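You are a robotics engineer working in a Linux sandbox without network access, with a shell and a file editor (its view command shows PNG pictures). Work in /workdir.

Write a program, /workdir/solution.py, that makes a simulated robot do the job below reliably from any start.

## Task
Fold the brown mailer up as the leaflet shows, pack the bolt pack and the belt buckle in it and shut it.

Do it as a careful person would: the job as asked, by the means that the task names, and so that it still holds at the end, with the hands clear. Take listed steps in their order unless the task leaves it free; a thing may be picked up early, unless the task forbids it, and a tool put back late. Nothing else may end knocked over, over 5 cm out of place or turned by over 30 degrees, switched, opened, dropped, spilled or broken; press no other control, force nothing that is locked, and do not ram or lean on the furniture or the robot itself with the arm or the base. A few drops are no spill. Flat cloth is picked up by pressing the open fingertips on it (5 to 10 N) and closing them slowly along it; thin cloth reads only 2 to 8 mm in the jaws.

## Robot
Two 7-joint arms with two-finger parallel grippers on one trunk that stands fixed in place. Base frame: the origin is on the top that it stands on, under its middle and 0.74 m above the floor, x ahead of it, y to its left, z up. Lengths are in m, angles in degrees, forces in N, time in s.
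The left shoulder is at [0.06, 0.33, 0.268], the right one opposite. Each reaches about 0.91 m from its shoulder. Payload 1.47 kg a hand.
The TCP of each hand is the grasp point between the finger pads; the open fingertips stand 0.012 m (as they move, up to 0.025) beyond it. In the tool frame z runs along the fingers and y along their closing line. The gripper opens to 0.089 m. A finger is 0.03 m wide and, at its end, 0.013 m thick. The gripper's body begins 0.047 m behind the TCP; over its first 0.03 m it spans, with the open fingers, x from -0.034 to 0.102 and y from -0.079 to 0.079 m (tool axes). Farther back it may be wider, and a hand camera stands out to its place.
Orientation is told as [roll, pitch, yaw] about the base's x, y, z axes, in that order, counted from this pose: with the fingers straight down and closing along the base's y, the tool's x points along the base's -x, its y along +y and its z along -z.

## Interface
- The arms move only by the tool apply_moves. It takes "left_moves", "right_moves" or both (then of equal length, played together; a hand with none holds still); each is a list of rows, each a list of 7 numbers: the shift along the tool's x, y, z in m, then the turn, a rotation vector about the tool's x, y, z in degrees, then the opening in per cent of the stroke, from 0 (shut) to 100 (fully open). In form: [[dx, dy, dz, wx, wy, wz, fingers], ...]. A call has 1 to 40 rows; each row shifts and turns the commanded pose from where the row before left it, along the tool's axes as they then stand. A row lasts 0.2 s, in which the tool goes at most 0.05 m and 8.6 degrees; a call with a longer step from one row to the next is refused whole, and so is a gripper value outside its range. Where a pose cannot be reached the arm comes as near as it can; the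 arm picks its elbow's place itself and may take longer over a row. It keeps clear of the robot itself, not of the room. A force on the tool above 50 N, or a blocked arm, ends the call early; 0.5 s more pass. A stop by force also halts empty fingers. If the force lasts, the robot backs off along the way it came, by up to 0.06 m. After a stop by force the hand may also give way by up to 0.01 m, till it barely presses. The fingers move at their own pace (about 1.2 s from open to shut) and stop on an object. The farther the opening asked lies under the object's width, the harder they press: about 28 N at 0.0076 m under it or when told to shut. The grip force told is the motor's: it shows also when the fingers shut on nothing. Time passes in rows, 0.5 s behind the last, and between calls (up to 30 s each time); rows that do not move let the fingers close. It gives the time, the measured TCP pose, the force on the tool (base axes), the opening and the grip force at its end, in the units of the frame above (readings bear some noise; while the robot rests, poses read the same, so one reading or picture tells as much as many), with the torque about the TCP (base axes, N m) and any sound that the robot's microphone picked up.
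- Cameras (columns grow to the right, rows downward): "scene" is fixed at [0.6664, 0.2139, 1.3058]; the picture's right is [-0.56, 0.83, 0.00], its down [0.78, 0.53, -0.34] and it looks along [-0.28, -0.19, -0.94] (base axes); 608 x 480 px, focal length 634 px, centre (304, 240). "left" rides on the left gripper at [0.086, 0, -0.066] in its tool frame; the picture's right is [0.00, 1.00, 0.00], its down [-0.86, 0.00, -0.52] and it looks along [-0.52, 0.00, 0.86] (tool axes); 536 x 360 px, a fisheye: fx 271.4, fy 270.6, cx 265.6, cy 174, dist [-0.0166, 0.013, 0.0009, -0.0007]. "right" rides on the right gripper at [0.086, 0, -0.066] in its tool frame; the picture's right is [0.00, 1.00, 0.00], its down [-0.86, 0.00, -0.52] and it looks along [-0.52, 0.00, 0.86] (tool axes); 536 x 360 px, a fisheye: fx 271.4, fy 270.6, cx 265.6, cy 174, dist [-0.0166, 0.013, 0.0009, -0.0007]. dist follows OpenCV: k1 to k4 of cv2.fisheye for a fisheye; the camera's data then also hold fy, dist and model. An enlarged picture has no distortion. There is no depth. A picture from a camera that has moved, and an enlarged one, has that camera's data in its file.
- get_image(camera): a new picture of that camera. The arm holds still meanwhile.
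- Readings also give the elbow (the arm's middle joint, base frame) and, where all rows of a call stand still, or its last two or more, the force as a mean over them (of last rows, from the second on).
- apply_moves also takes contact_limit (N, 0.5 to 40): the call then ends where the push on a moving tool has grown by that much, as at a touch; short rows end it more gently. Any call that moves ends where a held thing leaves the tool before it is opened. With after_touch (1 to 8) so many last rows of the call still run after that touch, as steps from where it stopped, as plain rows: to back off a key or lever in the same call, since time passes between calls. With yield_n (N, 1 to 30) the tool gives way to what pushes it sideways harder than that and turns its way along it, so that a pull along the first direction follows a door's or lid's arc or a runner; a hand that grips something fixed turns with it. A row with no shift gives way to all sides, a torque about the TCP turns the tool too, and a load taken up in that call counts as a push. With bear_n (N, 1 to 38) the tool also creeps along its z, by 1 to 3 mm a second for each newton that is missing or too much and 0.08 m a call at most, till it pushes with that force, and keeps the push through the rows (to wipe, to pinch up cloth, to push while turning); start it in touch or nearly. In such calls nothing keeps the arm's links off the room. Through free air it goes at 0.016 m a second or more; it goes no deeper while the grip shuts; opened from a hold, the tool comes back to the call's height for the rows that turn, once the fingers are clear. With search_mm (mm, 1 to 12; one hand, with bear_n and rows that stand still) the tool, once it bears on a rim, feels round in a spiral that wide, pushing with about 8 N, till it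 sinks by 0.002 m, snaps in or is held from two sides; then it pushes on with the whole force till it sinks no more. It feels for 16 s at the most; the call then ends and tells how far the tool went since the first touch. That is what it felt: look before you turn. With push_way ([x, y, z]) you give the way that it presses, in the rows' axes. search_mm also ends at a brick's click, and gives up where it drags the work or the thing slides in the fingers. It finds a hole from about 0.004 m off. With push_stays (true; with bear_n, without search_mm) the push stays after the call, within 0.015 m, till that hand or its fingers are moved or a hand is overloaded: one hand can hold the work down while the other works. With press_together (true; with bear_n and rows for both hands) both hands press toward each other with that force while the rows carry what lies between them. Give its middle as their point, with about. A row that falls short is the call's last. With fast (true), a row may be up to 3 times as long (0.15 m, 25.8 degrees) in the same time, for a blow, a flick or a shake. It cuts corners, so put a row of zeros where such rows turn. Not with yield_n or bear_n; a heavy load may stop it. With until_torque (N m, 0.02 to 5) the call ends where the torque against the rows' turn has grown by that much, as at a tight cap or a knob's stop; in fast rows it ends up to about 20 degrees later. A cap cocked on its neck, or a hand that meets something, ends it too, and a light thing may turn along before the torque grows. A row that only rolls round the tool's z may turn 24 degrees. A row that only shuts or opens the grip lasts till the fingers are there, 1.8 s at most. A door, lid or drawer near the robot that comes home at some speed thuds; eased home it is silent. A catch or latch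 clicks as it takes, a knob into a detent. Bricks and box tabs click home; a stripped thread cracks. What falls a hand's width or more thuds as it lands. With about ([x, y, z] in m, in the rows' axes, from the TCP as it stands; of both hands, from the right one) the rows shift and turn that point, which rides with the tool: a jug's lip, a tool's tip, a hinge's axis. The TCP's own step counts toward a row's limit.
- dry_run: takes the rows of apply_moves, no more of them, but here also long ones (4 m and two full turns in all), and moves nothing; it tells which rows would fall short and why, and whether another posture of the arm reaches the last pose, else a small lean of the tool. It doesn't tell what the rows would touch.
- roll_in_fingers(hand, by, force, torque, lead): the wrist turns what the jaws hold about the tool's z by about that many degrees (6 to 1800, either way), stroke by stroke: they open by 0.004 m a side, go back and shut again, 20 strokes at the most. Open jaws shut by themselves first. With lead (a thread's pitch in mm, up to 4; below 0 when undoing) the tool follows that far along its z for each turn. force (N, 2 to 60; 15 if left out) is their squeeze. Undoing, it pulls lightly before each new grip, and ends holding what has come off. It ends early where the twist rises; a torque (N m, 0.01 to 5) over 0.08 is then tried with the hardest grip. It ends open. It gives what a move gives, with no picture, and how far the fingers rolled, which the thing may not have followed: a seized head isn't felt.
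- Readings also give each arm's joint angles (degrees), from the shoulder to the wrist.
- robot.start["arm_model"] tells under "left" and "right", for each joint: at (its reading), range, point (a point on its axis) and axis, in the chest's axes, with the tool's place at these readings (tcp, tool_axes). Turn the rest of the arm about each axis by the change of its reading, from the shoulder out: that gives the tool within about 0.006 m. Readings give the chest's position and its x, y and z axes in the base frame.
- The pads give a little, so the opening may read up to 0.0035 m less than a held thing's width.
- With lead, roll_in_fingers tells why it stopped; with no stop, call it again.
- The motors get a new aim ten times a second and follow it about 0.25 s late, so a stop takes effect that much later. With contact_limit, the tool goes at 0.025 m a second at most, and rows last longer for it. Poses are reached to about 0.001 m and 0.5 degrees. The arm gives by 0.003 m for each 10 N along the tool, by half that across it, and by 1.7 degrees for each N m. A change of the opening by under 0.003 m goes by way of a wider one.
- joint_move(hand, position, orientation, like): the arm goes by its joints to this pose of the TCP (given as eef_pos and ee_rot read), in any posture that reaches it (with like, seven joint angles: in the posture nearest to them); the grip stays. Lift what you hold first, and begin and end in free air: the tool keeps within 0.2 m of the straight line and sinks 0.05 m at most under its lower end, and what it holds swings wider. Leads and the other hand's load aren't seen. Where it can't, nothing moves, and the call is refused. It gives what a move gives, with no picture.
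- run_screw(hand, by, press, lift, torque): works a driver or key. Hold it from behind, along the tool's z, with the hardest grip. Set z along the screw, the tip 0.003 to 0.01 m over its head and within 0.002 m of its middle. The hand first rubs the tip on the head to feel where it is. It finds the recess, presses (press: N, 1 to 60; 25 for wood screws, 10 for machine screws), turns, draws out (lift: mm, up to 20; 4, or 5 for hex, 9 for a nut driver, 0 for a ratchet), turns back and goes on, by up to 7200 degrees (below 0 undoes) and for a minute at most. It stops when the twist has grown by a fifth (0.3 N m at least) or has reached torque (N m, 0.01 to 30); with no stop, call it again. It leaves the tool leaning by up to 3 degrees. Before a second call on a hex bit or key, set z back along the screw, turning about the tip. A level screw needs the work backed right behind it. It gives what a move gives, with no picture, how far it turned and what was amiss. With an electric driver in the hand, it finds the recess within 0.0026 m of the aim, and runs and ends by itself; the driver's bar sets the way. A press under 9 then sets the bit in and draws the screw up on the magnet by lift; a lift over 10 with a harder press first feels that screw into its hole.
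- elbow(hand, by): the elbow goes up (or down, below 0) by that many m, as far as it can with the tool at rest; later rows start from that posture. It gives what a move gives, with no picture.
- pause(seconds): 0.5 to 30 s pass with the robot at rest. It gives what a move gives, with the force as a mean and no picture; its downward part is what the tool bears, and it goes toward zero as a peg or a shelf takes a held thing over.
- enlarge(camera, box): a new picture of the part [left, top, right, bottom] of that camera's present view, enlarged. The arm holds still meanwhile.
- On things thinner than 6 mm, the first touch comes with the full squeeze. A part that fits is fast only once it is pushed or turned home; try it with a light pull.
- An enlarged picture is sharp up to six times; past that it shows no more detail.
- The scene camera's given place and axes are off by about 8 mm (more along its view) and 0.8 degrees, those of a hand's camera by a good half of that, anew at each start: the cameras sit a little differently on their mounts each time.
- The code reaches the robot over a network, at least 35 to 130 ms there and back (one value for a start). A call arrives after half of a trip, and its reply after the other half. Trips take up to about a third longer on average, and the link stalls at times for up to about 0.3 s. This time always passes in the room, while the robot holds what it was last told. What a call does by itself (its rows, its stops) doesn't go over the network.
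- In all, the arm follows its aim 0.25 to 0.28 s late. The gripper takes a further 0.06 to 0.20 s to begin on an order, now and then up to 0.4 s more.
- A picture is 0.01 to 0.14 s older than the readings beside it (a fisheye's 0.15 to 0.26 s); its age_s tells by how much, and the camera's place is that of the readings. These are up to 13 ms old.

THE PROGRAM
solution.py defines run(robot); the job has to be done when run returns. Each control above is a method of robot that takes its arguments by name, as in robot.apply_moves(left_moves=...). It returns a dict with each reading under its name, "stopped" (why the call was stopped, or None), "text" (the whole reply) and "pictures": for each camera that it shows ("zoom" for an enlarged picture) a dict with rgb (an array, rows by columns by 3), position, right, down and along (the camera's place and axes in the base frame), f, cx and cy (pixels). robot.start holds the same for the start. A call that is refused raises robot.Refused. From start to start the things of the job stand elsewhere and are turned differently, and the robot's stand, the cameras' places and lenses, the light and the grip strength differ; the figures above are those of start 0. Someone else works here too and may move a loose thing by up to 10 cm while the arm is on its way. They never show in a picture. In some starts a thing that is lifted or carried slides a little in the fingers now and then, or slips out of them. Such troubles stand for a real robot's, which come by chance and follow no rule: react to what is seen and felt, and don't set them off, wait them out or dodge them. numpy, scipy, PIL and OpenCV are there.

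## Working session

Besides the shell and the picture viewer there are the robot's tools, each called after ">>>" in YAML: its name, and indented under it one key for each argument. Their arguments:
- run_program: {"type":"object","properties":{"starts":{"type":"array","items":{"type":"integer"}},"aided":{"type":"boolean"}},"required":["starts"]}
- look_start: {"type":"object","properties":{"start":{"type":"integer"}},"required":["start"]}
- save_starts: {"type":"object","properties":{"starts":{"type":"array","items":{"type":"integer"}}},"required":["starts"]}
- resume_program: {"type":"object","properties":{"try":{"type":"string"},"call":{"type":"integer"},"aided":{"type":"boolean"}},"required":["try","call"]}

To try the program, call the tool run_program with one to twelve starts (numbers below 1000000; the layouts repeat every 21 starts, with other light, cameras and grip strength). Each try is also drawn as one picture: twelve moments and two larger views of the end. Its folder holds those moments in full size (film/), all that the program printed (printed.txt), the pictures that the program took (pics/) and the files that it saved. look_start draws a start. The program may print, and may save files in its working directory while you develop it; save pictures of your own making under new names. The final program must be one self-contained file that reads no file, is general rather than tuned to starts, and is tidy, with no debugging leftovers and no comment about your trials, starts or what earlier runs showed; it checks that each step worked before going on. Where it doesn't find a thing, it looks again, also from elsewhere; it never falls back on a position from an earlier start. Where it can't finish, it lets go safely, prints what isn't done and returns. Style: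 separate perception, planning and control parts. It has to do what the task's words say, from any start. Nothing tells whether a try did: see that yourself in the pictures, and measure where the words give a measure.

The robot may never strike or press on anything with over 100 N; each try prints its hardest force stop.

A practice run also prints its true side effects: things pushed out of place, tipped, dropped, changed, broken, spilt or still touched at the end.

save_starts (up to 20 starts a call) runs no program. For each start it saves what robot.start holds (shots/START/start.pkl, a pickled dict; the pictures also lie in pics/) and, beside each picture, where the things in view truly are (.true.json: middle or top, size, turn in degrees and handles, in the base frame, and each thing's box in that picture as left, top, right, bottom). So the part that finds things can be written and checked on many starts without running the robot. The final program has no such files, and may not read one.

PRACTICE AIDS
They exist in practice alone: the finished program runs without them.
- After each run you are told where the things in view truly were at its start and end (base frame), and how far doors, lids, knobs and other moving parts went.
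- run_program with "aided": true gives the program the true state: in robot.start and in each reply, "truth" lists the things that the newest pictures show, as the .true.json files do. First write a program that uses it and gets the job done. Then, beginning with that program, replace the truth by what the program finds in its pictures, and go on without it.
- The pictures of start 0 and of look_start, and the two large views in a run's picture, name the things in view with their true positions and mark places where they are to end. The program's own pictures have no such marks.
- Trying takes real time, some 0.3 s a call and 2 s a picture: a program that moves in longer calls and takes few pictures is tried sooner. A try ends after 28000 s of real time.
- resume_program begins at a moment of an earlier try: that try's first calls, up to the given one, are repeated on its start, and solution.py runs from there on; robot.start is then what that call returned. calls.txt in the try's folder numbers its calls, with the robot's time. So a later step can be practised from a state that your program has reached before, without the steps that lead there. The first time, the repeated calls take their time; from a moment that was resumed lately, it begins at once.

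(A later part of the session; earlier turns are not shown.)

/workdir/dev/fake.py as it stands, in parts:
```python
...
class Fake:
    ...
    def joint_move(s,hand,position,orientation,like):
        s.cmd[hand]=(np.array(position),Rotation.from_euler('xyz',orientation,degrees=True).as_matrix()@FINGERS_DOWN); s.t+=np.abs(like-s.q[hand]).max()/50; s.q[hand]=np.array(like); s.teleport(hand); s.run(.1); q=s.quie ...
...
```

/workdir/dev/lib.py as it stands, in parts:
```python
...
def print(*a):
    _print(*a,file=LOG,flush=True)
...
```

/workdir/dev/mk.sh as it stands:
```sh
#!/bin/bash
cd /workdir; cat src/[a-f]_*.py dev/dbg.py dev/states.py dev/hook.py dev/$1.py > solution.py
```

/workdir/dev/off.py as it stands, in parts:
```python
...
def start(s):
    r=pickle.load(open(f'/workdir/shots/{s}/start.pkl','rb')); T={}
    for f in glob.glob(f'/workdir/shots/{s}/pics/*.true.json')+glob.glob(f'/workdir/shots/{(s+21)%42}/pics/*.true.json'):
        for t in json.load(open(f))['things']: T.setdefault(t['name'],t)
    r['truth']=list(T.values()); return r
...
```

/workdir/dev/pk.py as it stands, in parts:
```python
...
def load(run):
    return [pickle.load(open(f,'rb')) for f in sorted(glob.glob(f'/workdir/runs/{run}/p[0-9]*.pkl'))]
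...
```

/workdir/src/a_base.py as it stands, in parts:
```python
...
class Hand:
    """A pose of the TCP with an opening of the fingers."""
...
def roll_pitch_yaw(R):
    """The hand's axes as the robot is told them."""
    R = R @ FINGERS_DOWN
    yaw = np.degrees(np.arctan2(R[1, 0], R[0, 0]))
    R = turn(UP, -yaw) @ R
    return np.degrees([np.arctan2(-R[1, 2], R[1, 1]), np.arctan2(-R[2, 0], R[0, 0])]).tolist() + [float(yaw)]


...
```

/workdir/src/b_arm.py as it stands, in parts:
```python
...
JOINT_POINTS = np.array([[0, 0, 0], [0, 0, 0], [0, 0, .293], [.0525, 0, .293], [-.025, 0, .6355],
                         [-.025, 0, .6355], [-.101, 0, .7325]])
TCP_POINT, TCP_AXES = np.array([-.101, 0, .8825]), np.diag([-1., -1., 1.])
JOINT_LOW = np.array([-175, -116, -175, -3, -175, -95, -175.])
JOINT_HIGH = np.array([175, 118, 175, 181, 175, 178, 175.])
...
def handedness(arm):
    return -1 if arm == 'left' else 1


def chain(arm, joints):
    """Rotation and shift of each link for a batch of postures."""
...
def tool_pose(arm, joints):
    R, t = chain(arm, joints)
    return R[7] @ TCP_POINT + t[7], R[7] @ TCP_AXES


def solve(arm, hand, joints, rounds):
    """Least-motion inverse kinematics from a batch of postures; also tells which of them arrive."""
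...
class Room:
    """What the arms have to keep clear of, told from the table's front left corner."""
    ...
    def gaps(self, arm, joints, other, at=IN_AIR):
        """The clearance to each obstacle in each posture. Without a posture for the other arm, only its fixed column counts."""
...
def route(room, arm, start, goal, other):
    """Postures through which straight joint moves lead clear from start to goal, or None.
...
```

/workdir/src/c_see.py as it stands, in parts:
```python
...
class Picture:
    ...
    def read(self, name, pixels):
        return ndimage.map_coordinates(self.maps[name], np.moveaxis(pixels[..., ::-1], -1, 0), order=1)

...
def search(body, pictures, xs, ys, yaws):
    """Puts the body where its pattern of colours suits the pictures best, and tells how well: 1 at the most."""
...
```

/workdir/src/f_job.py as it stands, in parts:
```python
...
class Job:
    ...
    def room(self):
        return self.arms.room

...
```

>>> resume_program:
  try: "055_start42"
  call: 110
  aided: true

```text
start 42: the program ran to its end; ended at 244 s after 14 calls; force stops 0; side effects: none; picture: runs/059_start42/film.png
truly, at the start (base frame, m): brown mailer middle [0.248, 0.014, 0.002], turned 83.0 degrees; bolt pack middle [0.282, -0.283, 0.009], turned -139.0 degrees; brown mailer inside top [0.244, 0.014, 0.003], turned 83.0 degrees; belt buckle middle [0.248, 0.325, 0.011], turned 23.0 degrees; brown mailer right front ear middle [0.347, 0.118, 0.002], turned to -0.0 degrees (shut 90.0, open 0.0); brown mailer left front ear middle [0.32, -0.111, 0.002], turned to -0.0 degrees (shut 90.0, open 0.0); brown mailer right inner wall middle [0.27, 0.207, 0.002], turned to 0.0 degrees (shut 90.0, open 0.0); brown mailer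 right wall top middle [0.266, 0.172, 0.002], turned to 0.0 degrees (shut 90.0, open 0.0); brown mailer front wall middle [0.335, 0.003, 0.002], turned to 0.0 degrees (shut 90.0, open 0.0); brown mailer right outer wall middle [0.262, 0.138, 0.002], turned to -0.0 degrees (shut 90.0, open 0.0); brown mailer left outer wall middle [0.233, -0.11, 0.002], turned to -0.0 degrees (shut 90.0, open 0.0); brown mailer left wall top middle [0.229, -0.145, 0.002], turned to 0.0 degrees (shut 90.0, open 0.0); brown mailer left inner wall middle [0.225, -0.179, 0.002], turned to 0.0 degrees (shut 90.0, open 0.0); brown mailer right back ear middle [0.175, 0.138, 0.002], turned to 0.0 degrees (shut 90.0, open 0.0); brown mailer left back ear middle [0.148, -0.09, 0.002], turned to 0.0 degrees (shut 90.0, open 0.0); brown mailer back wall middle [0.16, 0.024, 0.002], turned to -0.0 degrees (shut 90.0, open 0.0)
truly, at the end (base frame, m): brown mailer middle [0.297, -0.049, 0.002], turned -61.0 degrees; bolt pack middle [0.282, -0.283, 0.009], turned -139.0 degrees; brown mailer inside top [0.301, -0.047, 0.003], turned -61.0 degrees; belt buckle middle [0.248, 0.325, 0.011], turned 23.0 degrees; brown mailer right lid wing middle [0.446, -0.086, 0.099], turned to 0.2 degrees (shut 90.0, open 0.0); brown mailer right inner wall middle [0.391, -0.218, 0.002], turned to -0.0 degrees (shut 90.0, open 0.0); brown mailer right back ear middle [0.413, -0.115, 0.03], turned to -12.8 degrees (shut 90.0, open 0.0); brown mailer right wall top middle [0.375, -0.188, 0.002], turned to -0.0 degrees (shut 90.0, open 0.0); brown mailer right front ear middle [0.293, -0.183, 0.029], turned to 0.0 degrees (shut 90.0, open 0.0); brown mailer right outer wall middle [0.358, -0.158, 0.002], turned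 to 0.3 degrees (shut 90.0, open 0.0); brown mailer left lid wing middle [0.344, 0.098, 0.099], turned to 0.3 degrees (shut 90.0, open 0.0); brown mailer tuck flap middle [0.45, 0.036, 0.153], turned to -0.0 degrees (shut 90.0, open 0.0); brown mailer lid middle [0.395, 0.006, 0.099], turned to -37.1 degrees (shut 90.0, open 0.0); memory key middle [0.28, -0.469, 0.014], turned 82.0 degrees; brown mailer back wall middle [0.353, -0.018, 0.032], turned to 77.8 degrees (shut 90.0, open 0.0); brown mailer front wall middle [0.237, -0.082, 0.03], turned to 65.5 degrees (shut 90.0, open 0.0)
truly, parts that move: brown mailer right front ear turns from 90 (shut) to 0 (open) degrees: -0 at the start, -0 to -0 on the way, 0 at the end; brown mailer left front ear turns from 90 (shut) to 0 (open) degrees: -0 at the start, -0 to -0 on the way, -0 at the end; brown mailer right inner wall turns from 90 (shut) to 0 (open) degrees: 0 at the start, 0 to 0 on the way, -0 at the end; brown mailer right wall top turns from 90 (shut) to 0 (open) degrees: 0 at the start, 0 to 0 on the way, -0 at the end; brown mailer front wall turns from 90 (shut) to 0 (open) degrees: 0 at the start, 0 to 65.5 on the way, 65.5 at the end; brown mailer right outer wall turns from 90 (shut) to 0 (open) degrees: -0 at the start, -0 to 0.3 on the way, 0.3 at the end; brown mailer left outer wall turns from 90 (shut) to 0 (open) degrees: -0 at the start, -0 to -0 on the way, -0 at the end; brown mailer left wall top turns from 90 (shut) to 0 (open) degrees: 0 at the start, 0 to 0 on the way, 0 at the end
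[ -32.   53.  107.   91. -113.   76. -109.] [ -2. -32. -29.  -1.  31. -30.   3.] dt 0.8 None [ 0.001 -0.    -0.001]
[ -32.   53.  107.   91. -113.   76. -109.] [ -2. -32. -29.  -1.  31. -30.   3.] dt 1.6 None [-0.    -0.001  0.001]
[-55. -24.  43. 126.  17.  72. -19.] [ 1.  0. -1.  0. -0. -0.  0.] dt 2.7 None [-0.  0.  0.]
[-49.  -4.  59. 117. -16.  73. -42.] [ 3.  0. -3. -0. -1.  0.  0.] dt 1.4 None [ 0.001 -0.     0.   ]
[-43.  15.  75. 109. -48.  74. -64.] [ 2. -1. -3. -0.  2. -1. -1.] dt 1.5 None [-0. -0.  0.]
[-38.  34.  91. 100. -81.  75. -87.] [ 0. -3. -3. -0.  3. -3. -1.] dt 1.5 None [ 0.    -0.     0.001]
[ -32.   53.  107.   91. -113.   76. -109.] [ -4. -24. -19.  -1.  23. -22.   4.] dt 1.3 None [ 0. -0.  0.]
[-55. -24.  43. 126.  17.  72. -19.] [ 2.  1. -2.  0. -1. -0.  1.] dt 2.9 None [-0. -0.  0.]
[-38.  34.  91. 100. -81.  75. -87.] [ 0. -3. -3. -0.  3. -3. -1.] dt 2.6 None [ 0.    -0.     0.001]
[-55. -24.  43. 126.  17.  72. -19.] [ 2.  1. -1.  0. -1. -0.  1.] dt 2.6 None [ 0. -0. -0.]
[ -34.   45.  101.   95. -100.   76. -100.] [-1. -4. -3.  0.  3. -4.  1.] dt 3.0 None [ 0.    -0.    -0.001]
[-55. -24.  43. 126.  17.  72. -19.] [ 1.  0. -1.  0. -0. -0.  0.] dt 3.1 None [-0.  0. -0.]
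[ -32.   53.  107.   91. -113.   76. -109.] [ -2. -32. -30.  -1.  31. -30.   4.] dt 2.7 None [ 0.     0.001 -0.   ]
[-55. -24.  43. 126.  17.  72. -19.] [ 1.  0. -1.  0. -0. -0.  0.] dt 2.7 None [-0. -0.  0.]
```

```bash
cd /workdir; cat > dev/t74.py <<'EOF'
exec(open('/workdir/dev/off.py').read())
import re
I=lambda q:' '.join('%4d'%round(x) for x in q)
def jac(arm,q):
    R,t=chain(arm,q); tcp=R[7]@TCP_POINT+t[7]
    axes=np.stack([R[i][:,:,1] if i%2 else R[i][:,:,2]*handedness(arm) for i in range(7)],1)
    lev=tcp[:,None]-np.stack([R[i]@JOINT_POINTS[i]+t[i] for i in range(7)],1)
    return np.concatenate([np.cross(axes,lev),.3*axes],2)[0].T
rows=[]
for f in sorted(glob.glob('/workdir/runs/058_start*/moves.pkl')):
    D=pickle.load(open(f,'rb'))
    for a,d in zip([None]+D,D):
        if a and a['like'] is d['like']: continue
        u,s,vt=np.linalg.svd(jac('right',d['like'])); n=vt[-1]
        if d['after'] is None: rows.append((d['like'],n,s[-1],None,None)); continue
        pos=np.array(eval(re.search(r'right_eef_pos: (.*)',d['text'])[1]))
        rows.append((d['like'],n,s[-1],d['after']-d['like'],tool_pose('right',d['after'])[0][0]-pos))
E=np.array([r[4] for r in rows if r[4] is not None]); print('fk err',np.abs(E).mean(0),np.abs(E).max(0))
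ok=[r for r in rows if r[3] is not None and np.abs(r[3]).max()<14]
X=np.array([np.r_[r[1],r[1]*r[0]] for r in ok]); y=np.array([r[1]@r[3] for r in ok])
c=np.linalg.lstsq(X,y,rcond=None)[0]; print(len(ok),c[:7].round(2),c[7:].round(3),'rest',(-c[:7]/c[7:]).round(),'std',y.std(),(y-X@c).std())
for name,B in (('B',[-32,53,107,91,-113,76,-109]),('B.9',[-34,45,101,95,-100,76,-100]),('hold',[-32,70,106,157,-90,73,-110])):
    B=np.array(B,float); u,s,vt=np.linalg.svd(jac('right',B)); print(name,s[-1].round(3),np.r_[vt[-1],vt[-1]*B]@c)
S=np.array([r[2] for r in rows]); dev=np.array([999 if r[3] is None else np.abs(r[3]).max() for r in rows])
for lo,hi in zip([0,.01,.02,.03,.04,.05,.06,.08],[.01,.02,.03,.04,.05,.06,.08,1]):
    m=(S>=lo)&(S<hi); print(lo,m.sum(),(dev[m]>14).sum(), np.median(dev[m]).round(1) if m.any() else '')
for r in rows:
    if r[3] is None or np.abs(r[3]).max()>14: print(I(r[0]),'s %.3f'%r[2],'pred %.1f'%(np.r_[r[1],r[1]*r[0]]@c),'refused' if r[3] is None else '%.0f'%np.abs(r[3]).max())
EOF
python3 dev/t74.py
```

```text
fk err [0.0003 0.0003 0.0003] [0.0011 0.0011 0.001 ]
174 [-2.44  4.93 -2.87 -2.41 -3.18  1.55 -1.97] [-0.05  -0.028 -0.125  0.013 -0.067  0.001 -0.038] rest [  -48.   175.   -23.   189.   -47. -2085.   -52.] std 6.225620013763958 4.911841477563136
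B 0.115 6.444903780734779
B.9 0.107 4.961594155412475
hold 0.124 -2.9424394987038145
0 28 7 5.9
0.01 32 6 4.0
0.02 26 6 4.7
0.03 24 7 5.1
0.04 15 3 3.9
0.05 14 1 2.3
0.06 27 2 3.1
0.08 44 4 2.3
 -20   21    6    5   59  156  -44 s 0.027 pred -2.0 30
 -84   37   53   67   73  156 -123 s 0.084 pred -4.0 refused
  54    9  -46   57   68   89  -61 s 0.042 pred 6.3 refused
  58   59  -31   10   53   -9  -76 s 0.007 pred -1.0 38
 -42   -1   35   53  -62  -39  -65 s 0.028 pred 4.7 22
 -40   19   10   24 -110  -34   -6 s 0.006 pred 5.3 24
  -2   44   31   25 -142  -87  -36 s 0.001 pred -2.7 23
  27   37  -42    5 -133  -87  -89 s 0.030 pred -2.3 37
  45   86 -122   22  -84   31 -102 s 0.006 pred 6.7 refused
 120  -53  -43   95    5   63 -167 s 0.099 pred -1.8 324
 -58   57   41   22   22   86  112 s 0.002 pred -1.8 22
 -39   57   51    5   38   72   98 s 0.031 pred 2.7 33
  -1   46   72    5   12   43  167 s 0.033 pred -5.7 34
 -26   42   26   13  -17  -23  167 s 0.019 pred 0.5 21
 -16   39   -2   17  -14  -58  167 s 0.011 pred 0.9 19
 -23   16   37   63   36  -81  103 s 0.053 pred -2.2 162
 -64    0   29  137   10  -28   94 s 0.036 pred 5.1 18
 -96  -63   40  161   22  -30   74 s 0.086 pred -1.3 51
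 -83   33   48    5  106   41   18 s 0.026 pred -0.6 33
-128   -1   63   28   48   59   61 s 0.004 pred 10.7 28
-112    4   54   95    0   91   51 s 0.075 pred 8.8 16
-130  -45  -39    5   58  117  -37 s 0.028 pred 6.3 refused
  14    0   17  102  -43   99 -100 s 0.116 pred 1.3 17
  -2   64  -43    5  -23   44   61 s 0.036 pred 2.7 33
 -29   59  -23    5  -53   12   97 s 0.024 pred 0.9 33
 -30   43  -66   64 -130    6   89 s 0.039 pred -6.2 25
 -10   72 -150   45 -125  -11   85 s 0.017 pred -8.2 62
  23    0    0   63 -127  -41   64 s 0.036 pred 0.5 26
  43   -2  -50   82 -167  -56   64 s 0.047 pred 6.8 15
  -6   59  -99   64 -167  -42   62 s 0.062 pred -4.4 124
 -54   -1   27   58  -59  -31  -61 s 0.026 pred -4.5 34
  43    8  -48   41  -11  -22  -84 s 0.011 pred -1.8 53
   4   25   24  108   13  -12  -86 s 0.047 pred 4.5 15
   1   68  -30   28  -90   30  -66 s 0.019 pred 0.8 refused
 -45   62   33    5   39   -5  -80 s 0.007 pred 4.5 38
 -17   77   33   29 -137  129   34 s 0.013 pred -8.0 refused
```

```bash
cd /workdir; cat > dev/e21.py <<'EOF'
def jac(arm,q):
    R,t=chain(arm,q); tcp=R[7]@TCP_POINT+t[7]
    axes=np.stack([R[i][:,:,1] if i%2 else R[i][:,:,2]*handedness(arm) for i in range(7)],1)
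    lev=tcp[:,None]-np.stack([R[i]@JOINT_POINTS[i]+t[i] for i in range(7)],1)
    return np.concatenate([np.cross(axes,lev),.3*axes],2)[0].T
def run(robot):
    t = [robot.start['t']]
    B = np.array([-32, 53, 107, 91, -113, 76, -109.]); (p,), (R,) = tool_pose('left', B); hand = Hand(p, R, 0)
    def go(like):
        try: r = robot.joint_move(hand='left', position=p.tolist(), orientation=roll_pitch_yaw(R), like=like.tolist())
        except robot.Refused as e: print(like.round(), e); return
        print(like.round(), np.round(np.array(r['left_joint angles']) - like), 'dt %.1f' % (r['t'] - t[0])); t[0] = r['t']
    q = solve('left', hand, robot.start['left_joint angles'], 20)[0][0]; way = np.array([0, 1, 1, 0, -1, 1, 0.]); Q = []
    for k in range(26):
        n = np.linalg.svd(jac('left', q))[2][-1]; way = n * np.sign(n @ way)
        q = solve('left', hand, q + 5 * way, 20)[0][0]; Q.append(q); go(q)
    for q in Q[::-4]: go(q)
EOF
dev/mk.sh e21
```

```text
(no output)
```

>>> resume_program:
  try: "055_start42"
  call: 110

```text
start 42: the program ran to its end; ended at 242 s after 33 calls; force stops 0; side effects: none; picture: runs/060_start42/film.png
truly, at the start (base frame, m): brown mailer middle [0.248, 0.014, 0.002], turned 83.0 degrees; bolt pack middle [0.282, -0.283, 0.009], turned -139.0 degrees; brown mailer inside top [0.244, 0.014, 0.003], turned 83.0 degrees; belt buckle middle [0.248, 0.325, 0.011], turned 23.0 degrees; brown mailer right front ear middle [0.347, 0.118, 0.002], turned to -0.0 degrees (shut 90.0, open 0.0); brown mailer left front ear middle [0.32, -0.111, 0.002], turned to -0.0 degrees (shut 90.0, open 0.0); brown mailer right inner wall middle [0.27, 0.207, 0.002], turned to 0.0 degrees (shut 90.0, open 0.0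); brown mailer right wall top middle [0.266, 0.172, 0.002], turned to 0.0 degrees (shut 90.0, open 0.0); brown mailer front wall middle [0.335, 0.003, 0.002], turned to 0.0 degrees (shut 90.0, open 0.0); brown mailer right outer wall middle [0.262, 0.138, 0.002], turned to -0.0 degrees (shut 90.0, open 0.0); brown mailer left outer wall middle [0.233, -0.11, 0.002], turned to -0.0 degrees (shut 90.0, open 0.0); brown mailer left wall top middle [0.229, -0.145, 0.002], turned to 0.0 degrees (shut 90.0, open 0.0); brown mailer left inner wall middle [0.225, -0.179, 0.002], turned to 0.0 degrees (shut 90.0, open 0.0); brown mailer right back ear middle [0.175, 0.138, 0.002], turned to 0.0 degrees (shut 90.0, open 0.0); brown mailer left back ear middle [0.148, -0.09, 0.002], turned to 0.0 degrees (shut 90.0, open 0.0); brown mailer back wall middle [0.16, 0.024, 0.002], turned to -0.0 degrees (shut 90.0, open 0.0)
truly, at the end (base frame, m): brown mailer middle [0.297, -0.049, 0.002], turned -61.0 degrees; bolt pack middle [0.282, -0.283, 0.009], turned -139.0 degrees; brown mailer inside top [0.301, -0.047, 0.003], turned -61.0 degrees; belt buckle middle [0.248, 0.325, 0.011], turned 23.0 degrees; brown mailer right lid wing middle [0.446, -0.086, 0.099], turned to 0.2 degrees (shut 90.0, open 0.0); brown mailer right inner wall middle [0.391, -0.218, 0.002], turned to -0.0 degrees (shut 90.0, open 0.0); brown mailer right back ear middle [0.413, -0.115, 0.03], turned to -12.8 degrees (shut 90.0, open 0.0); brown mailer right wall top middle [0.375, -0.188, 0.002], turned to -0.0 degrees (shut 90.0, open 0.0); brown mailer right front ear middle [0.293, -0.183, 0.029], turned to 0.0 degrees (shut 90.0, open 0.0); brown mailer right outer wall middle [0.358, -0.158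, 0.002], turned to 0.3 degrees (shut 90.0, open 0.0); brown mailer tuck flap middle [0.45, 0.036, 0.153], turned to -0.0 degrees (shut 90.0, open 0.0); brown mailer lid middle [0.395, 0.006, 0.099], turned to -37.1 degrees (shut 90.0, open 0.0); memory key middle [0.28, -0.469, 0.014], turned 82.0 degrees; brown mailer back wall middle [0.353, -0.018, 0.032], turned to 77.8 degrees (shut 90.0, open 0.0); brown mailer front wall middle [0.237, -0.082, 0.03], turned to 65.5 degrees (shut 90.0, open 0.0); memory key middle [0.28, -0.527, 0.014], turned 86.0 degrees
truly, parts that move: brown mailer right front ear turns from 90 (shut) to 0 (open) degrees: -0 at the start, -0 to -0 on the way, 0 at the end; brown mailer left front ear turns from 90 (shut) to 0 (open) degrees: -0 at the start, -0 to -0 on the way, -0 at the end; brown mailer right inner wall turns from 90 (shut) to 0 (open) degrees: 0 at the start, 0 to 0 on the way, -0 at the end; brown mailer right wall top turns from 90 (shut) to 0 (open) degrees: 0 at the start, 0 to 0 on the way, -0 at the end; brown mailer front wall turns from 90 (shut) to 0 (open) degrees: 0 at the start, 0 to 65.5 on the way, 65.5 at the end; brown mailer right outer wall turns from 90 (shut) to 0 (open) degrees: -0 at the start, -0 to 0.3 on the way, 0.3 at the end; brown mailer left outer wall turns from 90 (shut) to 0 (open) degrees: -0 at the start, -0 to -0 on the way, -0 at the end; brown mailer left wall top turns from 90 (shut) to 0 (open) degrees: 0 at the start, 0 to 0 on the way, 0 at the end
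  -94.   58. -105.] [ 0. -4. -4. -0.  4. -4. -0.] dt 0.8
[ -36.   36.   94.   90.  -97.   60. -105.] [ 0. -8. -8. -0.  8. -8. -0.] dt 0.9
[ -36.   39.   96.   90. -100.   63. -106.] [  0. -13. -13.  -0.  13. -12.   0.] dt 0.8
[ -35.   41.   98.   90. -102.   65. -106.] [  1. -19. -18.  -0.  19. -17.   0.] dt 0.9
[ -35.   44.  100.   90. -105.   68. -107.] [  1. -22. -22.  -0.  22. -21.   1.] dt 0.8
[ -34.   47.  102.   91. -107.   70. -107.] [ -0. -25. -24.  -1.  25. -24.   1.] dt 0.8
[ -33.   49.  104.   91. -110.   73. -108.] [ -1. -28. -26.  -1.  27. -26.   2.] dt 0.8
[ -32.   52.  106.   91. -112.   75. -109.] [ -2. -31. -28.  -1.  30. -28.   3.] dt 0.8
[ -31.   55.  108.   91. -115.   78. -110.] [ -3. -33. -30.  -1.  33. -31.   4.] dt 0.8
[ -30.   57.  110.   91. -117.   80. -111.] [ -4. -36. -32.  -2.  35. -33.   5.] dt 0.8
[ -29.   60.  112.   92. -120.   82. -112.] [ -5. -38. -34.  -2.  38. -36.   6.] dt 0.8
[ -28.   63.  114.   92. -122.   85. -113.] [ -6. -41. -35.  -2.  40. -38.   7.] dt 0.8
[ -27.   65.  116.   92. -125.   87. -114.] [ -7. -44. -37.  -2.  43. -40.   8.] dt 0.8
[ -25.   68.  118.   93. -128.   89. -115.] [ -9. -46. -39.  -3.  46. -42.   9.] dt 0.8
[ -24.   70.  119.   93. -130.   91. -117.] [-10. -49. -41.  -3.  48. -44.  11.] dt 0.8
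[ -23.   73.  121.   93. -133.   93. -118.] [-12. -51. -43.  -3.  51. -46.  12.] dt 0.8
[ -21.   75.  123.   93. -136.   95. -120.] [-13. -54. -45.  -4.  54. -48.  14.] dt 0.8
[ -20.   78.  125.   94. -139.   97. -121.] [-15. -56. -46.  -4.  57. -50.  15.] dt 0.8
[ -18.   80.  127.   94. -142.   98. -123.] [-16. -58. -48.  -4.  59. -52.  17.] dt 0.8
[ -16.   82.  129.   94. -144.  100. -125.] [-18. -60. -50.  -4.  62. -53.  19.] dt 0.8
[ -15.   84.  131.   95. -147.  101. -126.] [-20. -63. -52.  -5.  65. -55.  20.] dt 0.8
[ -13.   86.  132.   95. -150.  103. -128.] [-21. -65. -54.  -5.  68. -56.  22.] dt 0.8
[ -13.   86.  132.   95. -150.  103. -128.] [-21. -65. -54.  -5.  68. -56.  22.] dt 0.8
[ -20.   78.  125.   94. -139.   97. -121.] [-15. -56. -46.  -4.  57. -50.  15.] dt 0.8
[ -25.   68.  118.   93. -128.   89. -115.] [ -9. -46. -39.  -3.  46. -42.   9.] dt 0.9
[ -30.   57.  110.   91. -117.   80. -111.] [ -4. -36. -32.  -2.  35. -33.   5.] dt 0.8
[ -34.   47.  102.   91. -107.   70. -107.] [ -0. -25. -24.  -1.  25. -24.   1.] dt 0.8
[ -36.   36.   94.   90.  -97.   60. -105.] [-0. -4. -3. -0.  4. -4. -0.] dt 1.0
[ -36.   26.   84.   90.  -87.   51. -105.] [ 1. -2. -3.  0.  3. -2. -0.] dt 1.0
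```

```bash
cd /workdir; head -8 runs/060_start42/printed.txt; cat dev/t19.py | cut -c1-200; cat dev/fake.py | cut -c1-200 | head -80
```

```text
[ -35.   23.   81.   90.  -84.   48. -105.] [ 1. -2. -3. -0.  3. -2. -1.] dt 0.8
[ -36.   26.   84.   90.  -87.   51. -105.] [ 1. -3. -4. -0.  4. -3. -1.] dt 1.6
[ -36.   28.   87.   90.  -89.   53. -105.] [ 1. -3. -4. -0.  4. -3. -1.] dt 0.9
[ -36.   31.   89.   90.  -92.   55. -105.] [ 0. -3. -3. -0.  3. -3. -0.] dt 0.8
[ -36.   33.   92.   90.  -94.   58. -105.] [ 0. -4. -4. -0.  4. -4. -0.] dt 0.8
[ -36.   36.   94.   90.  -97.   60. -105.] [ 0. -8. -8. -0.  8. -8. -0.] dt 0.9
[ -36.   39.   96.   90. -100.   63. -106.] [  0. -13. -13.  -0.  13. -12.   0.] dt 0.8
[ -35.   41.   98.   90. -102.   65. -106.] [  1. -19. -18.  -0.  19. -17.   0.] dt 0.9
# kinematic dry run of the whole job on saved starts
exec(open("/workdir/dev/off.py").read()); exec(open("/workdir/dev/fake.py").read()); import time,io,contextlib
from multiprocessing import Pool
def one(s):
    global table_edge,fit,search,locate_mailer,locate_item,best_postures
    R=Fake(s,physics=False); r=start(s); T={n:truth(r,n) for n in('brown mailer','bolt pack','belt buckle')}; buf=io.StringIO(); seen=set(); t0=time.time(); low={}
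    for n in T:
        if T[n] is None: T[n]={'centre':[.2,.38 if 'buck' in n else -.25],'yaw':30}
    def put(b,n):
        if n not in seen: b.put(Frame(*T[n]['centre'][:2],T[n]['yaw'])); seen.add(n)
        return True
    table_edge=lambda p,a,o:CORNER[s%21][a]; fit=lambda *a,**k:1; search=lambda m,*a:put(m,'brown mailer'); locate_mailer=lambda *a:True; locate_item=lambda it,*a:put(it,it.name)
    Eyes.picture=lambda e,a:None; Arms.feel=lambda *a:None; Arms.opening=lambda a,h:max(.003,a.reply[h+'_gripper_width']) if a.reply[h+'_gripper_width']<.03 else .03
    _am=R.apply_moves
    def am(**k):
        o=_am(**k); o['text']='heard: click, click'
        if k.get('contact_limit')==2.: o['stopped']='changed by as much'
        return o
    R.apply_moves=am
    def prep(a,arm,*st,**k):
        who=sys._getframe(1).f_code.co_name
        q0=a.joints(arm); t1=time.time()
        try: o=_prep(a,arm,*st,**k)
        except NoWay:
            print('-'+who[:6]+arm[0]+'%.0f'%(time.time()-t1),end=' ')
            if who=='park': print(np.round(q0))
            if who not in('pictures','prepare_past','drag','park'): why(a.room,arm,sum(st[0].values(),[]),a.joints(arm),a.joints(OTHER[arm]))
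            raise
        c=comfort(a.room,arm,follow(arm,a.joints(arm),sum(o.values(),[]))[0],a.joints(OTHER[arm]),k.get('at',AT_WORK))[0]
        if os.environ.get('V') and arm[0] in os.environ['V']: print('\n',who,arm[0],np.round(q0),'->',np.round(a.joints(arm)),'%.0f %.1fs'%(1000*c,time.time()-t1),end='')
        if c<.015: print('%s:%s=%.0f'%(who,arm[0],1000*c),end=' ')
        if who=='prepare_past': f=sys._getframe(2).f_locals; print(*(('PICK',arm[0],f['lean'],f['way'],'box' if f['packed'] else 'spot') if 'lean' in f else ('SHOVE',arm[0])),end=' ')
        if who=='drag': print('drag',sys._getframe(1).f_locals['u'],end=' ')
        if who=='take_hold' and not low: low[1]=1; print('shift',sys._getframe(1).f_locals['self'].shift,sys._getframe(1).f_locals['self'].bulge,end=' ')
        return o
    Arms.prepare=prep
    with contextlib.redirect_stdout(buf): run(R)
    return '%d t=%.0f cpu=%.0f gap=%.3f '%(s,R.t,time.time()-t0,R.mingap)+buf.getvalue().strip()[:3000 if os.environ.get('V') else 700]
if __name__=='__main__':
    for o in Pool(2,maxtasksperchild=1).imap(one,eval(sys.argv[1])): print(o,flush=True)
# own rough MuJoCo model of card + floating grippers, with the robot's API (kinematic arms)
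import mujoco
from PIL import Image,ImageDraw
EAR=[(.09,.0595),(.138,.0595),(.142,.0635),(.142,.1012),(.1175,.115),(.09,.117)]
WING=[(.0827,.1225),(.0905,.124),(.103,.1305),(.117,.1425),(.1355,.168),(.1355,.2025),(.0827,.222)]
def rect(a,b,c,d): return [(a,c),(b,c),(b,d),(a,d)]
PAN=[('floor',None,rect(-.0933,.0933,-.0565,.0565),None,None,0),
 ('front wall','floor',rect(-.09,.09,-.1192,-.0565),(0,-.0565),(-1,0),.18),
 ('back wall','floor',rect(-.09,.09,.0565,.1194),(0,.0565),(1,0),.18),
 ('lid','back wall',rect(-.0827,.0827,.1194,.229),(0,.1194),(1,0),.165),
 ('tuck flap','lid',[(-.077,.229),(.077,.229),(.077,.265),(.071,.279),(.057,.2845),(-.057,.2845),(-.071,.279),(-.077,.265)],(0,.229),(1,0),.154)]
for s,n in((1,'right'),(-1,'left')):
    m=lambda P,t=1:[(s*a,t*b) for a,b in P]
    PAN+=[(n+' front ear','front wall',m(EAR,-1),(s*.09,0),(0,-s),.057),(n+' back ear','back wall',m(EAR),(s*.09,0),(0,-s),.057),
     (n+' outer wall','floor',m([(.0933,-.0555),(.099,-.0577),(.1562,-.0577),(.1562,.0577),(.099,.0577),(.0933,.0555)]),(s*.0933,0),(0,-s),.113),
     (n+' wall top',n+' outer wall',m(rect(.1562,.163,-.053,.053)),(s*.1562,0),(0,-s),.106),
     (n+' inner wall',n+' wall top',m([(.163,-.053),(.2235,-.0505),(.2235,.0505),(.163,.053)]),(s*.163,0),(0,-s),.106),
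     (n+' lid wing','lid',m(WING),(s*.0827,0),(0,-s),.1)]
FING=[(0,0),(.008,0),(.013,-.012),(.018,-.04),(.033,-.058),(.028,-.067),(.004,-.052),(0,-.04)]
class Refused(Exception): pass
class Fake:
    Refused=Refused
    def __init__(s,st,pose=None,ang=None,physics=True,mu=.6,joints=None):
        r=start(st); s.C=CORNER[st%21]; m=truth(r,'brown mailer'); pose=pose or (*m['centre'][:2],m['yaw']); s.physics=physics; s.things=[t for t in r['truth'] if t['name'] in('bolt pack','belt buckle
        s.q={h:np.array((joints or {}).get(h,r[h+'_joint angles']),float) for h in OTHER}; s.cmd={h:tuple(x[0] for x in tool_pose(h,s.q[h])) for h in OTHER}; s.g={h:.089 for h in OTHER}; s.t=0; s.room
        A='';vs=lambda V:' '.join('%.5f'%x for v in V for x in v)
        def body(name):
            nonlocal A
            n,par,P,piv,ax,L=next(p for p in PAN if p[0]==name); A+=f'<mesh name="{n}" vertex="{vs([(a,b,z) for a,b in P for z in(-.0015,.0015)])}"/>'
            j='<freejoint/>' if par is None else f'<joint name="{n}" pos="{piv[0]} {piv[1]} 0" axis="{ax[0]} {ax[1]} 0" range="-100 175" armature="3e-5" damping="{.02*L}" frictionloss="{.05*L}"/>'
            at=f'pos="{pose[0]} {pose[1]} .0015" euler="0 0 {pose[2]}"' if par is None else ''
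            return f'<body name="{n}" {at}>{j}<geom name="{n}" type="mesh" mesh="{n}" density="170" friction="{mu}"/>'+''.join(body(p[0]) for p in PAN if p[1]==n)+'</body>'
        card=body('floor'); G='';E='';ACT=''
        for k in(1,-1): A+=f'<mesh name="f{k}" vertex="{vs([(x,k*y,z) for y,z in FING for x in(-.015,.015)])}"/>'
        for h in OTHER:
            p,R=s.cmd[h]; at=f'pos="{vs([p])}" quat="{vs([Rotation.from_matrix(R).as_quat(scalar_first=True)])}"'; c='contype="2" conaffinity="1" '
            G+=f'<body name="m{h}" mocap="true" {at}/><body name="{h}" {at} gravcomp="1"><freejoint/><inertial pos="0 0 0" mass="1" diaginertia=".01 .01 .01"/>'
            for n,pos,size in(('palm','0 0 -.062','.03 .036 .015'),('body','0 0 -.12','.037 .05 .05'),('knuckle','0 0 -.062','.012 .079 .015'),('cam','.086 0 -.068','.016 .016 .016'),('box','-.06 0 -.
                G+=f'<geom name="{h[0]}.{n}" type="box" pos="{pos}" size="{size}" {c} friction="{mu}"/>'
            for k in(1,-1):
                G+=f'<body gravcomp="1"><inertial pos="0 0 0" mass=".05" diaginertia="1e-4 1e-4 1e-4"/><joint name="{h}y{k}" type="slide" axis="0 {k} 0" damping="40" armature=".3"/><joint name="{h}z{k
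                ACT+=f'<position name="{h}y{k}" joint="{h}y{k}" kp="7400" forcerange="-28 28"/><position name="{h}z{k}" joint="{h}z{k}" kp="60000"/>'
            G+='</body>'; E+=f'<joint joint1="{h}y1" joint2="{h}y-1" solref=".003 1"/>'
        s.m=mujoco.MjModel.from_xml_string(f'<mujoco><option timestep=".001" integrator="implicitfast" cone="elliptic" impratio="10"><flag multiccd="enable"/></option><default><geom solref=".003 1" so
        s.d=mujoco.MjData(s.m); s.J=[s.m.joint(p[0]).id for p in PAN[1:]]; s.qa=s.m.jnt_qposadr[s.J]; s.L=np.array([p[5] for p in PAN[1:]]); s.mx=np.full(len(s.J),6.); s.th0=np.zeros(len(s.J)); s.lock
        for k,mxv in (ang or {}).items():
            i=[SHORT(p[0]) for p in PAN[1:]].index(k); s.mx[i]=mxv; s.th0[i]=.6*mxv-2; s.d.qpos[s.qa[i]]=np.radians(s.th0[i]+2)
            if mxv==90 and k[1:] in('ow','wt','iw'): s.lock.add(k[0]); s.d.qpos[s.qa[i]]=np.pi/2
            if mxv<0: s.mx[i]=60; s.th0[i]=mxv; s.d.qpos[s.qa[i]]=np.radians(mxv)
            if mxv==91: s.d.qpos[s.qa[i]]=np.pi/2; s.mx[i]=150; s.th0[i]=88
        s.aim={h:s.cmd[h] for h in OTHER}; s.w={h:.089 for h in OTHER}; s.F={h:np.zeros(3) for h in OTHER}; s.film=[]; s.quiet=False
        for h in OTHER:
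            for k in(1,-1): s.d.joint(f'{h}y{k}').qpos=.0445; s.d.joint(f'{h}z{k}').qpos=.012
        s.ids={h:(s.m.body(h).id,s.m.joint(s.m.body(h).jntadr[0]).qposadr[0],s.m.body(h).dofadr[0],[s.m.actuator(f'{h}{a}{k}').id for a in'yz' for k in(1,-1)],s.m.joint(f'{h}y1').qposadr[0]) for h in 
        mujoco.mj_forward(s.m,s.d); s.run(.5); s.start=s.reply(None)
    def run(s,T):
        s.t+=T
        if not s.physics:
            for h in OTHER: s.aim[h]=s.cmd[h]; s.w[h]=s.g[h]; s.teleport(h)
            return
        d=s.d;m=s.m
        for _ in range(int(round(T/.004))):
            th=np.degrees(d.qpos[s.qa]); s.mx=np.maximum(s.mx,th); span=np.maximum(.55*s.mx,6)
            s.th0=np.clip(s.th0,th-span,th+27.5); s.th0+=np.maximum(.6*th-2-s.th0,0)*(th>0)*.004/3; k=s.L*1.05/np.radians(span); rest=s.th0.copy()
            for n in('l','r'):
                I=[i for i,p in enumerate(PAN[1:]) if SHORT(p[0]) in(n+'ow',n+'wt',n+'iw')]
                e=d.body(('left' if n=='l' else 'right')+' inner wall'); f=d.body('floor'); P=f.xmat.reshape(3,3).T@(e.xpos+e.xmat.reshape(3,3)@[.2235*(1 if n=='r' else -1),0,0]-f.xpos)
                if abs(abs(P[0])-.0863)<.002 and P[2]<.006 and th[I].sum()>250: s.lock.add(n)
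                if n in s.lock: k[I]=3; rest[I]=90
            m.jnt_stiffness[s.J]=k; m.qpos_spring[s.qa]=np.radians(rest)
            for h in OTHER:
                b,qa,da,act,fy=s.ids[h]; p,R=s.aim[h]; P,Q=s.cmd[h]
                if s.aim[h] is not s.cmd[h]: s.aim[h]=(p+(P-p)*.04,R@Rotation.from_rotvec(Rotation.from_matrix(R.T@Q).as_rotvec()*.04).as_matrix())
                p,R=s.aim[h]; Rn=d.xmat[b].reshape(3,3); e=Rn.T@R
                F=5000*(p-d.qpos[qa:qa+3]); d.qfrc_applied[da:da+3]=F-140*d.qvel[da:da+3]; s.F[h]=.9*s.F[h]-.1*d.qfrc_applied[da:da+3]
                d.qfrc_applied[da+3:da+6]=34*.5*np.array([e[2,1]-e[1,2],e[0,2]-e[2,0],e[1,0]-e[0,1]])-1.1*d.qvel[da+3:da+6]
                g=s.g[h] if s.g[h]>0 else -.006; s.w[h]+=np.clip(g-s.w[h],-.0003,.0003); d.ctrl[act[:2]]=s.w[h]/2; d.ctrl[act[2:]]=finger_reach(max(0,2*d.qpos[fy]))
            mujoco.mj_step(m,d,4)
        f=np.zeros(6)
        for i in range(d.ncon):
```

```bash
cd /workdir; cat > dev/t74.py <<'EOF'
exec(open('/workdir/dev/off.py').read())
import re
from scipy.optimize import least_squares
I=lambda q:' '.join('%4d'%round(x) for x in q)
def jac(arm,q):
    R,t=chain(arm,q); tcp=R[7]@TCP_POINT+t[7]
    axes=np.stack([R[i][:,:,1] if i%2 else R[i][:,:,2]*handedness(arm) for i in range(7)],1)
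    lev=tcp[:,None]-np.stack([R[i]@JOINT_POINTS[i]+t[i] for i in range(7)],1)
    return np.concatenate([np.cross(axes,lev),.3*axes],2)[0].T
rows=[]
for f in sorted(glob.glob('/workdir/runs/058_start*/moves.pkl')):
    D=pickle.load(open(f,'rb'))
    for a,d in zip([None]+D,D):
        if a and a['like'] is d['like']: continue
        u,s,vt=np.linalg.svd(jac('right',d['like'])); n=vt[-1]
        rows.append((d['like'],n,s[-1],None if d['after'] is None else d['after']-d['like'],D[0]['before'],f))
if __name__=='__main__':
  for sel in [None]+sorted({r[5] for r in rows}):
    ok=[r for r in rows if r[3] is not None and np.abs(r[3]).max()<8 and r[2]>.03 and sel in(None,r[5])]
    X=np.array([np.r_[r[1],r[1]@r[0]] for r in ok]); y=np.array([r[1]@r[3] for r in ok])
    c=least_squares(lambda c:X@c-y,np.zeros(8),loss='cauchy',f_scale=.5).x
    print(len(ok),'gain %.3f'%c[7],'rest',(-c[:7]/c[7]).round(),'start',ok[0][4].round(),'std %.2f'%y.std(),'median res %.2f'%np.median(np.abs(y-X@c)))
    if sel is None: print(np.c_[X@c,y,[r[2] for r in ok]][np.argsort(np.abs(X@c))][::3].round(2).tolist())
EOF
python3 dev/t74.py
```

```text
99 gain -0.059 rest [51. -4. 69. 31. 54. 94. 35.] start [  37.   -8.    4.  117.    0.   71. -140.] std 4.50 median res 1.67
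[[0.03, -4.68, 0.04], [-0.28, -2.92, 0.09], [-0.42, 2.4, 0.11], [-0.55, 0.43, 0.04], [0.66, 0.55, 0.05], [0.79, -0.15, 0.06], [0.87, 0.6, 0.07], [0.95, 4.56, 0.09], [1.02, -7.59, 0.08], [1.06, -2.53, 0.06], [1.19, 0.58, 0.03], [1.34, 1.78, 0.03], [-1.45, -9.56, 0.05], [1.75, -4.65, 0.13], [-1.84, -2.21, 0.13], [2.0, -5.16, 0.03], [-2.09, -2.19, 0.07], [2.3, 5.57, 0.07], [2.46, 0.14, 0.05], [2.73, 0.94, 0.06], [2.98, 2.45, 0.13], [3.39, 2.02, 0.06], [3.76, -0.65, 0.11], [-4.23, 0.99, 0.09], [-4.54, -4.37, 0.04], [-4.78, -6.01, 0.04], [-4.93, -7.96, 0.13], [5.22, 4.37, 0.06], [5.38, 8.87, 0.04], [5.5, 5.78, 0.04], [-5.81, -7.73, 0.05], [6.1, 2.33, 0.1], [6.82, 4.23, 0.07]]
34 gain -0.033 rest [ 60. 128.  38. 209. -18. 266. 111.] start [  37.   -8.    4.  117.    0.   71. -140.] std 4.23 median res 1.88
30 gain -0.062 rest [  24.  -63.   24.  -85.   52. -101.   86.] start [  38.   -7.    3.  114.    0.   73. -139.] std 4.99 median res 1.61
35 gain -0.056 rest [117.  51. 150.  78. 129.  39. 115.] start [  34.   11.    8.   85.   -2.   84. -138.] std 4.19 median res 0.91
```

```bash
cd /workdir; cat > dev/e21.py <<'EOF'
def jac(arm,q):
    R,t=chain(arm,q); tcp=R[7]@TCP_POINT+t[7]
    axes=np.stack([R[i][:,:,1] if i%2 else R[i][:,:,2]*handedness(arm) for i in range(7)],1)
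    lev=tcp[:,None]-np.stack([R[i]@JOINT_POINTS[i]+t[i] for i in range(7)],1)
    return np.concatenate([np.cross(axes,lev),.3*axes],2)[0].T
def run(robot):
    r = robot.start; room = Room(.37, .54); other = np.array(r['left_joint angles'], float); data = []; now = [np.array(r['right_joint angles'], float)]
    sets = {9: [[-4, -16, -1, 128, 0, 68, -4], [-32, 53, 107, 91, -113, 76, -109], [-30, 20, 10, 90, 40, 60, 0]],
            14: [[-50, 50, 100, 140, -80, 73, -110], [20, -30, -40, 140, 60, 70, 60], [-40, 30, -20, 80, -60, 110, 100]]}[9 if r['left_eef_pos'][1] > .46 else 14]
    def go(like, hand=None):
        (p,), (R,) = tool_pose('right', like)
        try: r = robot.joint_move(hand='right', position=p.tolist(), orientation=roll_pitch_yaw(R), like=like.tolist())
        except robot.Refused as e: return None
        now[0] = np.array(r['right_joint angles'], float); return now[0]
    for B in sets:
        B = np.array(B, float); (p,), (R,) = tool_pose('right', B); hand = Hand(p, R, 0); curve = [B]
        for sign in (1, -1):
            q = B; way = sign * np.linalg.svd(jac('right', q))[2][-1]
            for k in range(22):
                n = np.linalg.svd(jac('right', q))[2][-1]; way = n * np.sign(n @ way)
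                q, good = solve('right', hand, q + 12 * way, 20); q = q[0]
                if not good[0] or room.gaps('right', q, other).min() < .03 or np.minimum(q - JOINT_LOW, JOINT_HIGH - q).min() < 3: break
                curve.append(q)
            curve = curve[::-1]
        for w in route(room, 'right', now[0], curve[0], other) or []: go(w)
        data.append([(q, go(q)) for q in curve])
    pickle.dump(data, open('moves.pkl', 'wb'))
EOF
dev/mk.sh e21
```

```text
(no output)
```

>>> run_program:
  starts: [9,14]
  aided: true

```text
start 9: the program ran to its end; ended at 118 s after 114 calls; force stops 0; side effects: none; picture: runs/061_start9/film.png
truly, at the start (base frame, m): brown mailer middle [0.216, 0.113, 0.002], turned 118.0 degrees; bolt pack middle [0.195, -0.317, 0.009], turned 159.0 degrees; brown mailer inside top [0.212, 0.111, 0.003], turned 118.0 degrees; belt buckle middle [0.274, 0.394, 0.011], turned 89.0 degrees; brown mailer left front ear middle [0.346, 0.051, 0.002], turned to -0.0 degrees (shut 90.0, open 0.0); brown mailer left inner wall middle [0.306, -0.059, 0.002], turned to 0.0 degrees (shut 90.0, open 0.0); brown mailer left wall top middle [0.29, -0.029, 0.002], turned to 0.0 degrees (shut 90.0, open 0.0); brown mailer left outer wall middle [0.274, 0.002, 0.002], turned to -0.0 degrees (shut 90.0, open 0.0); brown mailer front wall middle [0.294, 0.153, 0.002], turned to 0.0 degrees (shut 90.0, open 0.0); brown mailer right front ear middle [0.24, 0.255, 0.002], turned to -0.0 degrees (shut 90.0, open 0.0); brown mailer left back ear middle [0.192, -0.029, 0.002], turned to 0.0 degrees (shut 90.0, open 0.0)
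truly, at the end (base frame, m): brown mailer middle [0.216, 0.113, 0.002], turned 118.0 degrees; bolt pack middle [0.195, -0.317, 0.009], turned 159.0 degrees; brown mailer inside top [0.212, 0.111, 0.003], turned 118.0 degrees; belt buckle middle [0.274, 0.394, 0.011], turned 89.0 degrees; brown mailer right front ear middle [0.24, 0.255, 0.002], turned to -0.0 degrees (shut 90.0, open 0.0)
truly, parts that move: brown mailer left front ear turns from 90 (shut) to 0 (open) degrees: -0 at the start, -0 to -0 on the way, -0 at the end; brown mailer left inner wall turns from 90 (shut) to 0 (open) degrees: 0 at the start, 0 to 0 on the way, 0 at the end; brown mailer left wall top turns from 90 (shut) to 0 (open) degrees: 0 at the start, 0 to 0 on the way, 0 at the end; brown mailer left outer wall turns from 90 (shut) to 0 (open) degrees: -0 at the start, -0 to -0 on the way, -0 at the end; brown mailer front wall turns from 90 (shut) to 0 (open) degrees: 0 at the start, 0 to 0 on the way, 0 at the end; brown mailer right front ear turns from 90 (shut) to 0 (open) degrees: -0 at the start, -0 to -0 on the way, -0 at the end; brown mailer left back ear turns from 90 (shut) to 0 (open) degrees: 0 at the start, 0 to 0 on the way, 0 at the end; brown mailer right outer wall turns from 90 (shut) to 0 (open) degrees: -0 at the start, -0 to -0 on the way, -0 at the end

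start 14: the program ran to its end; ended at 85 s after 80 calls; force stops 0; side effects: none; picture: runs/061_start14/film.png
truly, at the start (base frame, m): brown mailer middle [0.216, 0.062, 0.002], turned 71.0 degrees; bolt pack middle [0.129, -0.211, 0.009], turned -74.0 degrees; brown mailer inside top [0.213, 0.063, 0.003], turned 71.0 degrees; belt buckle middle [0.263, 0.376, 0.011], turned 87.0 degrees; brown mailer front wall middle [0.299, 0.033, 0.002], turned to 0.0 degrees (shut 90.0, open 0.0); brown mailer left front ear middle [0.261, -0.075, 0.002], turned to -0.0 degrees (shut 90.0, open 0.0); brown mailer right front ear middle [0.336, 0.142, 0.002], turned to -0.0 degrees (shut 90.0, open 0.0); brown mailer left outer wall middle [0.175, -0.056, 0.002], turned to -0.0 degrees (shut 90.0, open 0.0); brown mailer left wall top middle [0.164, -0.089, 0.002], turned to 0.0 degrees (shut 90.0, open 0.0); brown mailer left inner wall middle [0.153, -0.122, 0.002], turned to 0.0 degrees (shut 90.0, open 0.0); brown mailer right outer wall middle [0.257, 0.18, 0.002], turned to -0.0 degrees (shut 90.0, open 0.0); brown mailer right inner wall middle [0.28, 0.245, 0.002], turned to 0.0 degrees (shut 90.0, open 0.0); brown mailer right wall top middle [0.269, 0.213, 0.002], turned to 0.0 degrees (shut 90.0, open 0.0); brown mailer back wall middle [0.133, 0.091, 0.002], turned to -0.0 degrees (shut 90.0, open 0.0); brown mailer left back ear middle [0.097, -0.018, 0.002], turned to 0.0 degrees (shut 90.0, open 0.0); brown mailer right back ear middle [0.172, 0.199, 0.002], turned to 0.0 degrees (shut 90.0, open 0.0)
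truly, at the end (base frame, m): brown mailer middle [0.216, 0.062, 0.002], turned 71.0 degrees; bolt pack middle [0.129, -0.211, 0.009], turned -74.0 degrees; brown mailer inside top [0.213, 0.063, 0.003], turned 71.0 degrees; belt buckle middle [0.263, 0.376, 0.011], turned 87.0 degrees; brown mailer right inner wall middle [0.28, 0.245, 0.002], turned to 0.0 degrees (shut 90.0, open 0.0); circuit board middle [0.05, -0.75, 0.021], turned 90.0 degrees; brown mailer right wall top middle [0.269, 0.213, 0.002], turned to 0.0 degrees (shut 90.0, open 0.0); ribbed rest middle [0.05, -0.75, 0.006], turned 90.0 degrees; switch pack leaflet middle [-0.119, -0.75, 0.133], turned 90.0 degrees; brown mailer right front ear middle [0.336, 0.142, 0.002], turned to -0.0 degrees (shut 90.0, open 0.0); brown mailer right outer wall middle [0.257, 0.18, 0.002], turned to -0.0 degrees (shut 90.0, open 0.0)
truly, parts that move: brown mailer front wall turns from 90 (shut) to 0 (open) degrees: 0 at the start, 0 to 0 on the way, 0 at the end; brown mailer left front ear turns from 90 (shut) to 0 (open) degrees: -0 at the start, -0 to -0 on the way, -0 at the end; brown mailer right front ear turns from 90 (shut) to 0 (open) degrees: -0 at the start, -0 to -0 on the way, -0 at the end; brown mailer left outer wall turns from 90 (shut) to 0 (open) degrees: -0 at the start, -0 to -0 on the way, -0 at the end; brown mailer left wall top turns from 90 (shut) to 0 (open) degrees: 0 at the start, 0 to 0 on the way, 0 at the end; brown mailer left inner wall turns from 90 (shut) to 0 (open) degrees: 0 at the start, 0 to 0 on the way, 0 at the end; brown mailer right outer wall turns from 90 (shut) to 0 (open) degrees: -0 at the start, -0 to -0 on the way, -0 at the end; brown mailer right inner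 wall turns from 90 (shut) to 0 (open) degrees: 0 at the start, 0 to 0 on the way, 0 at the end
```

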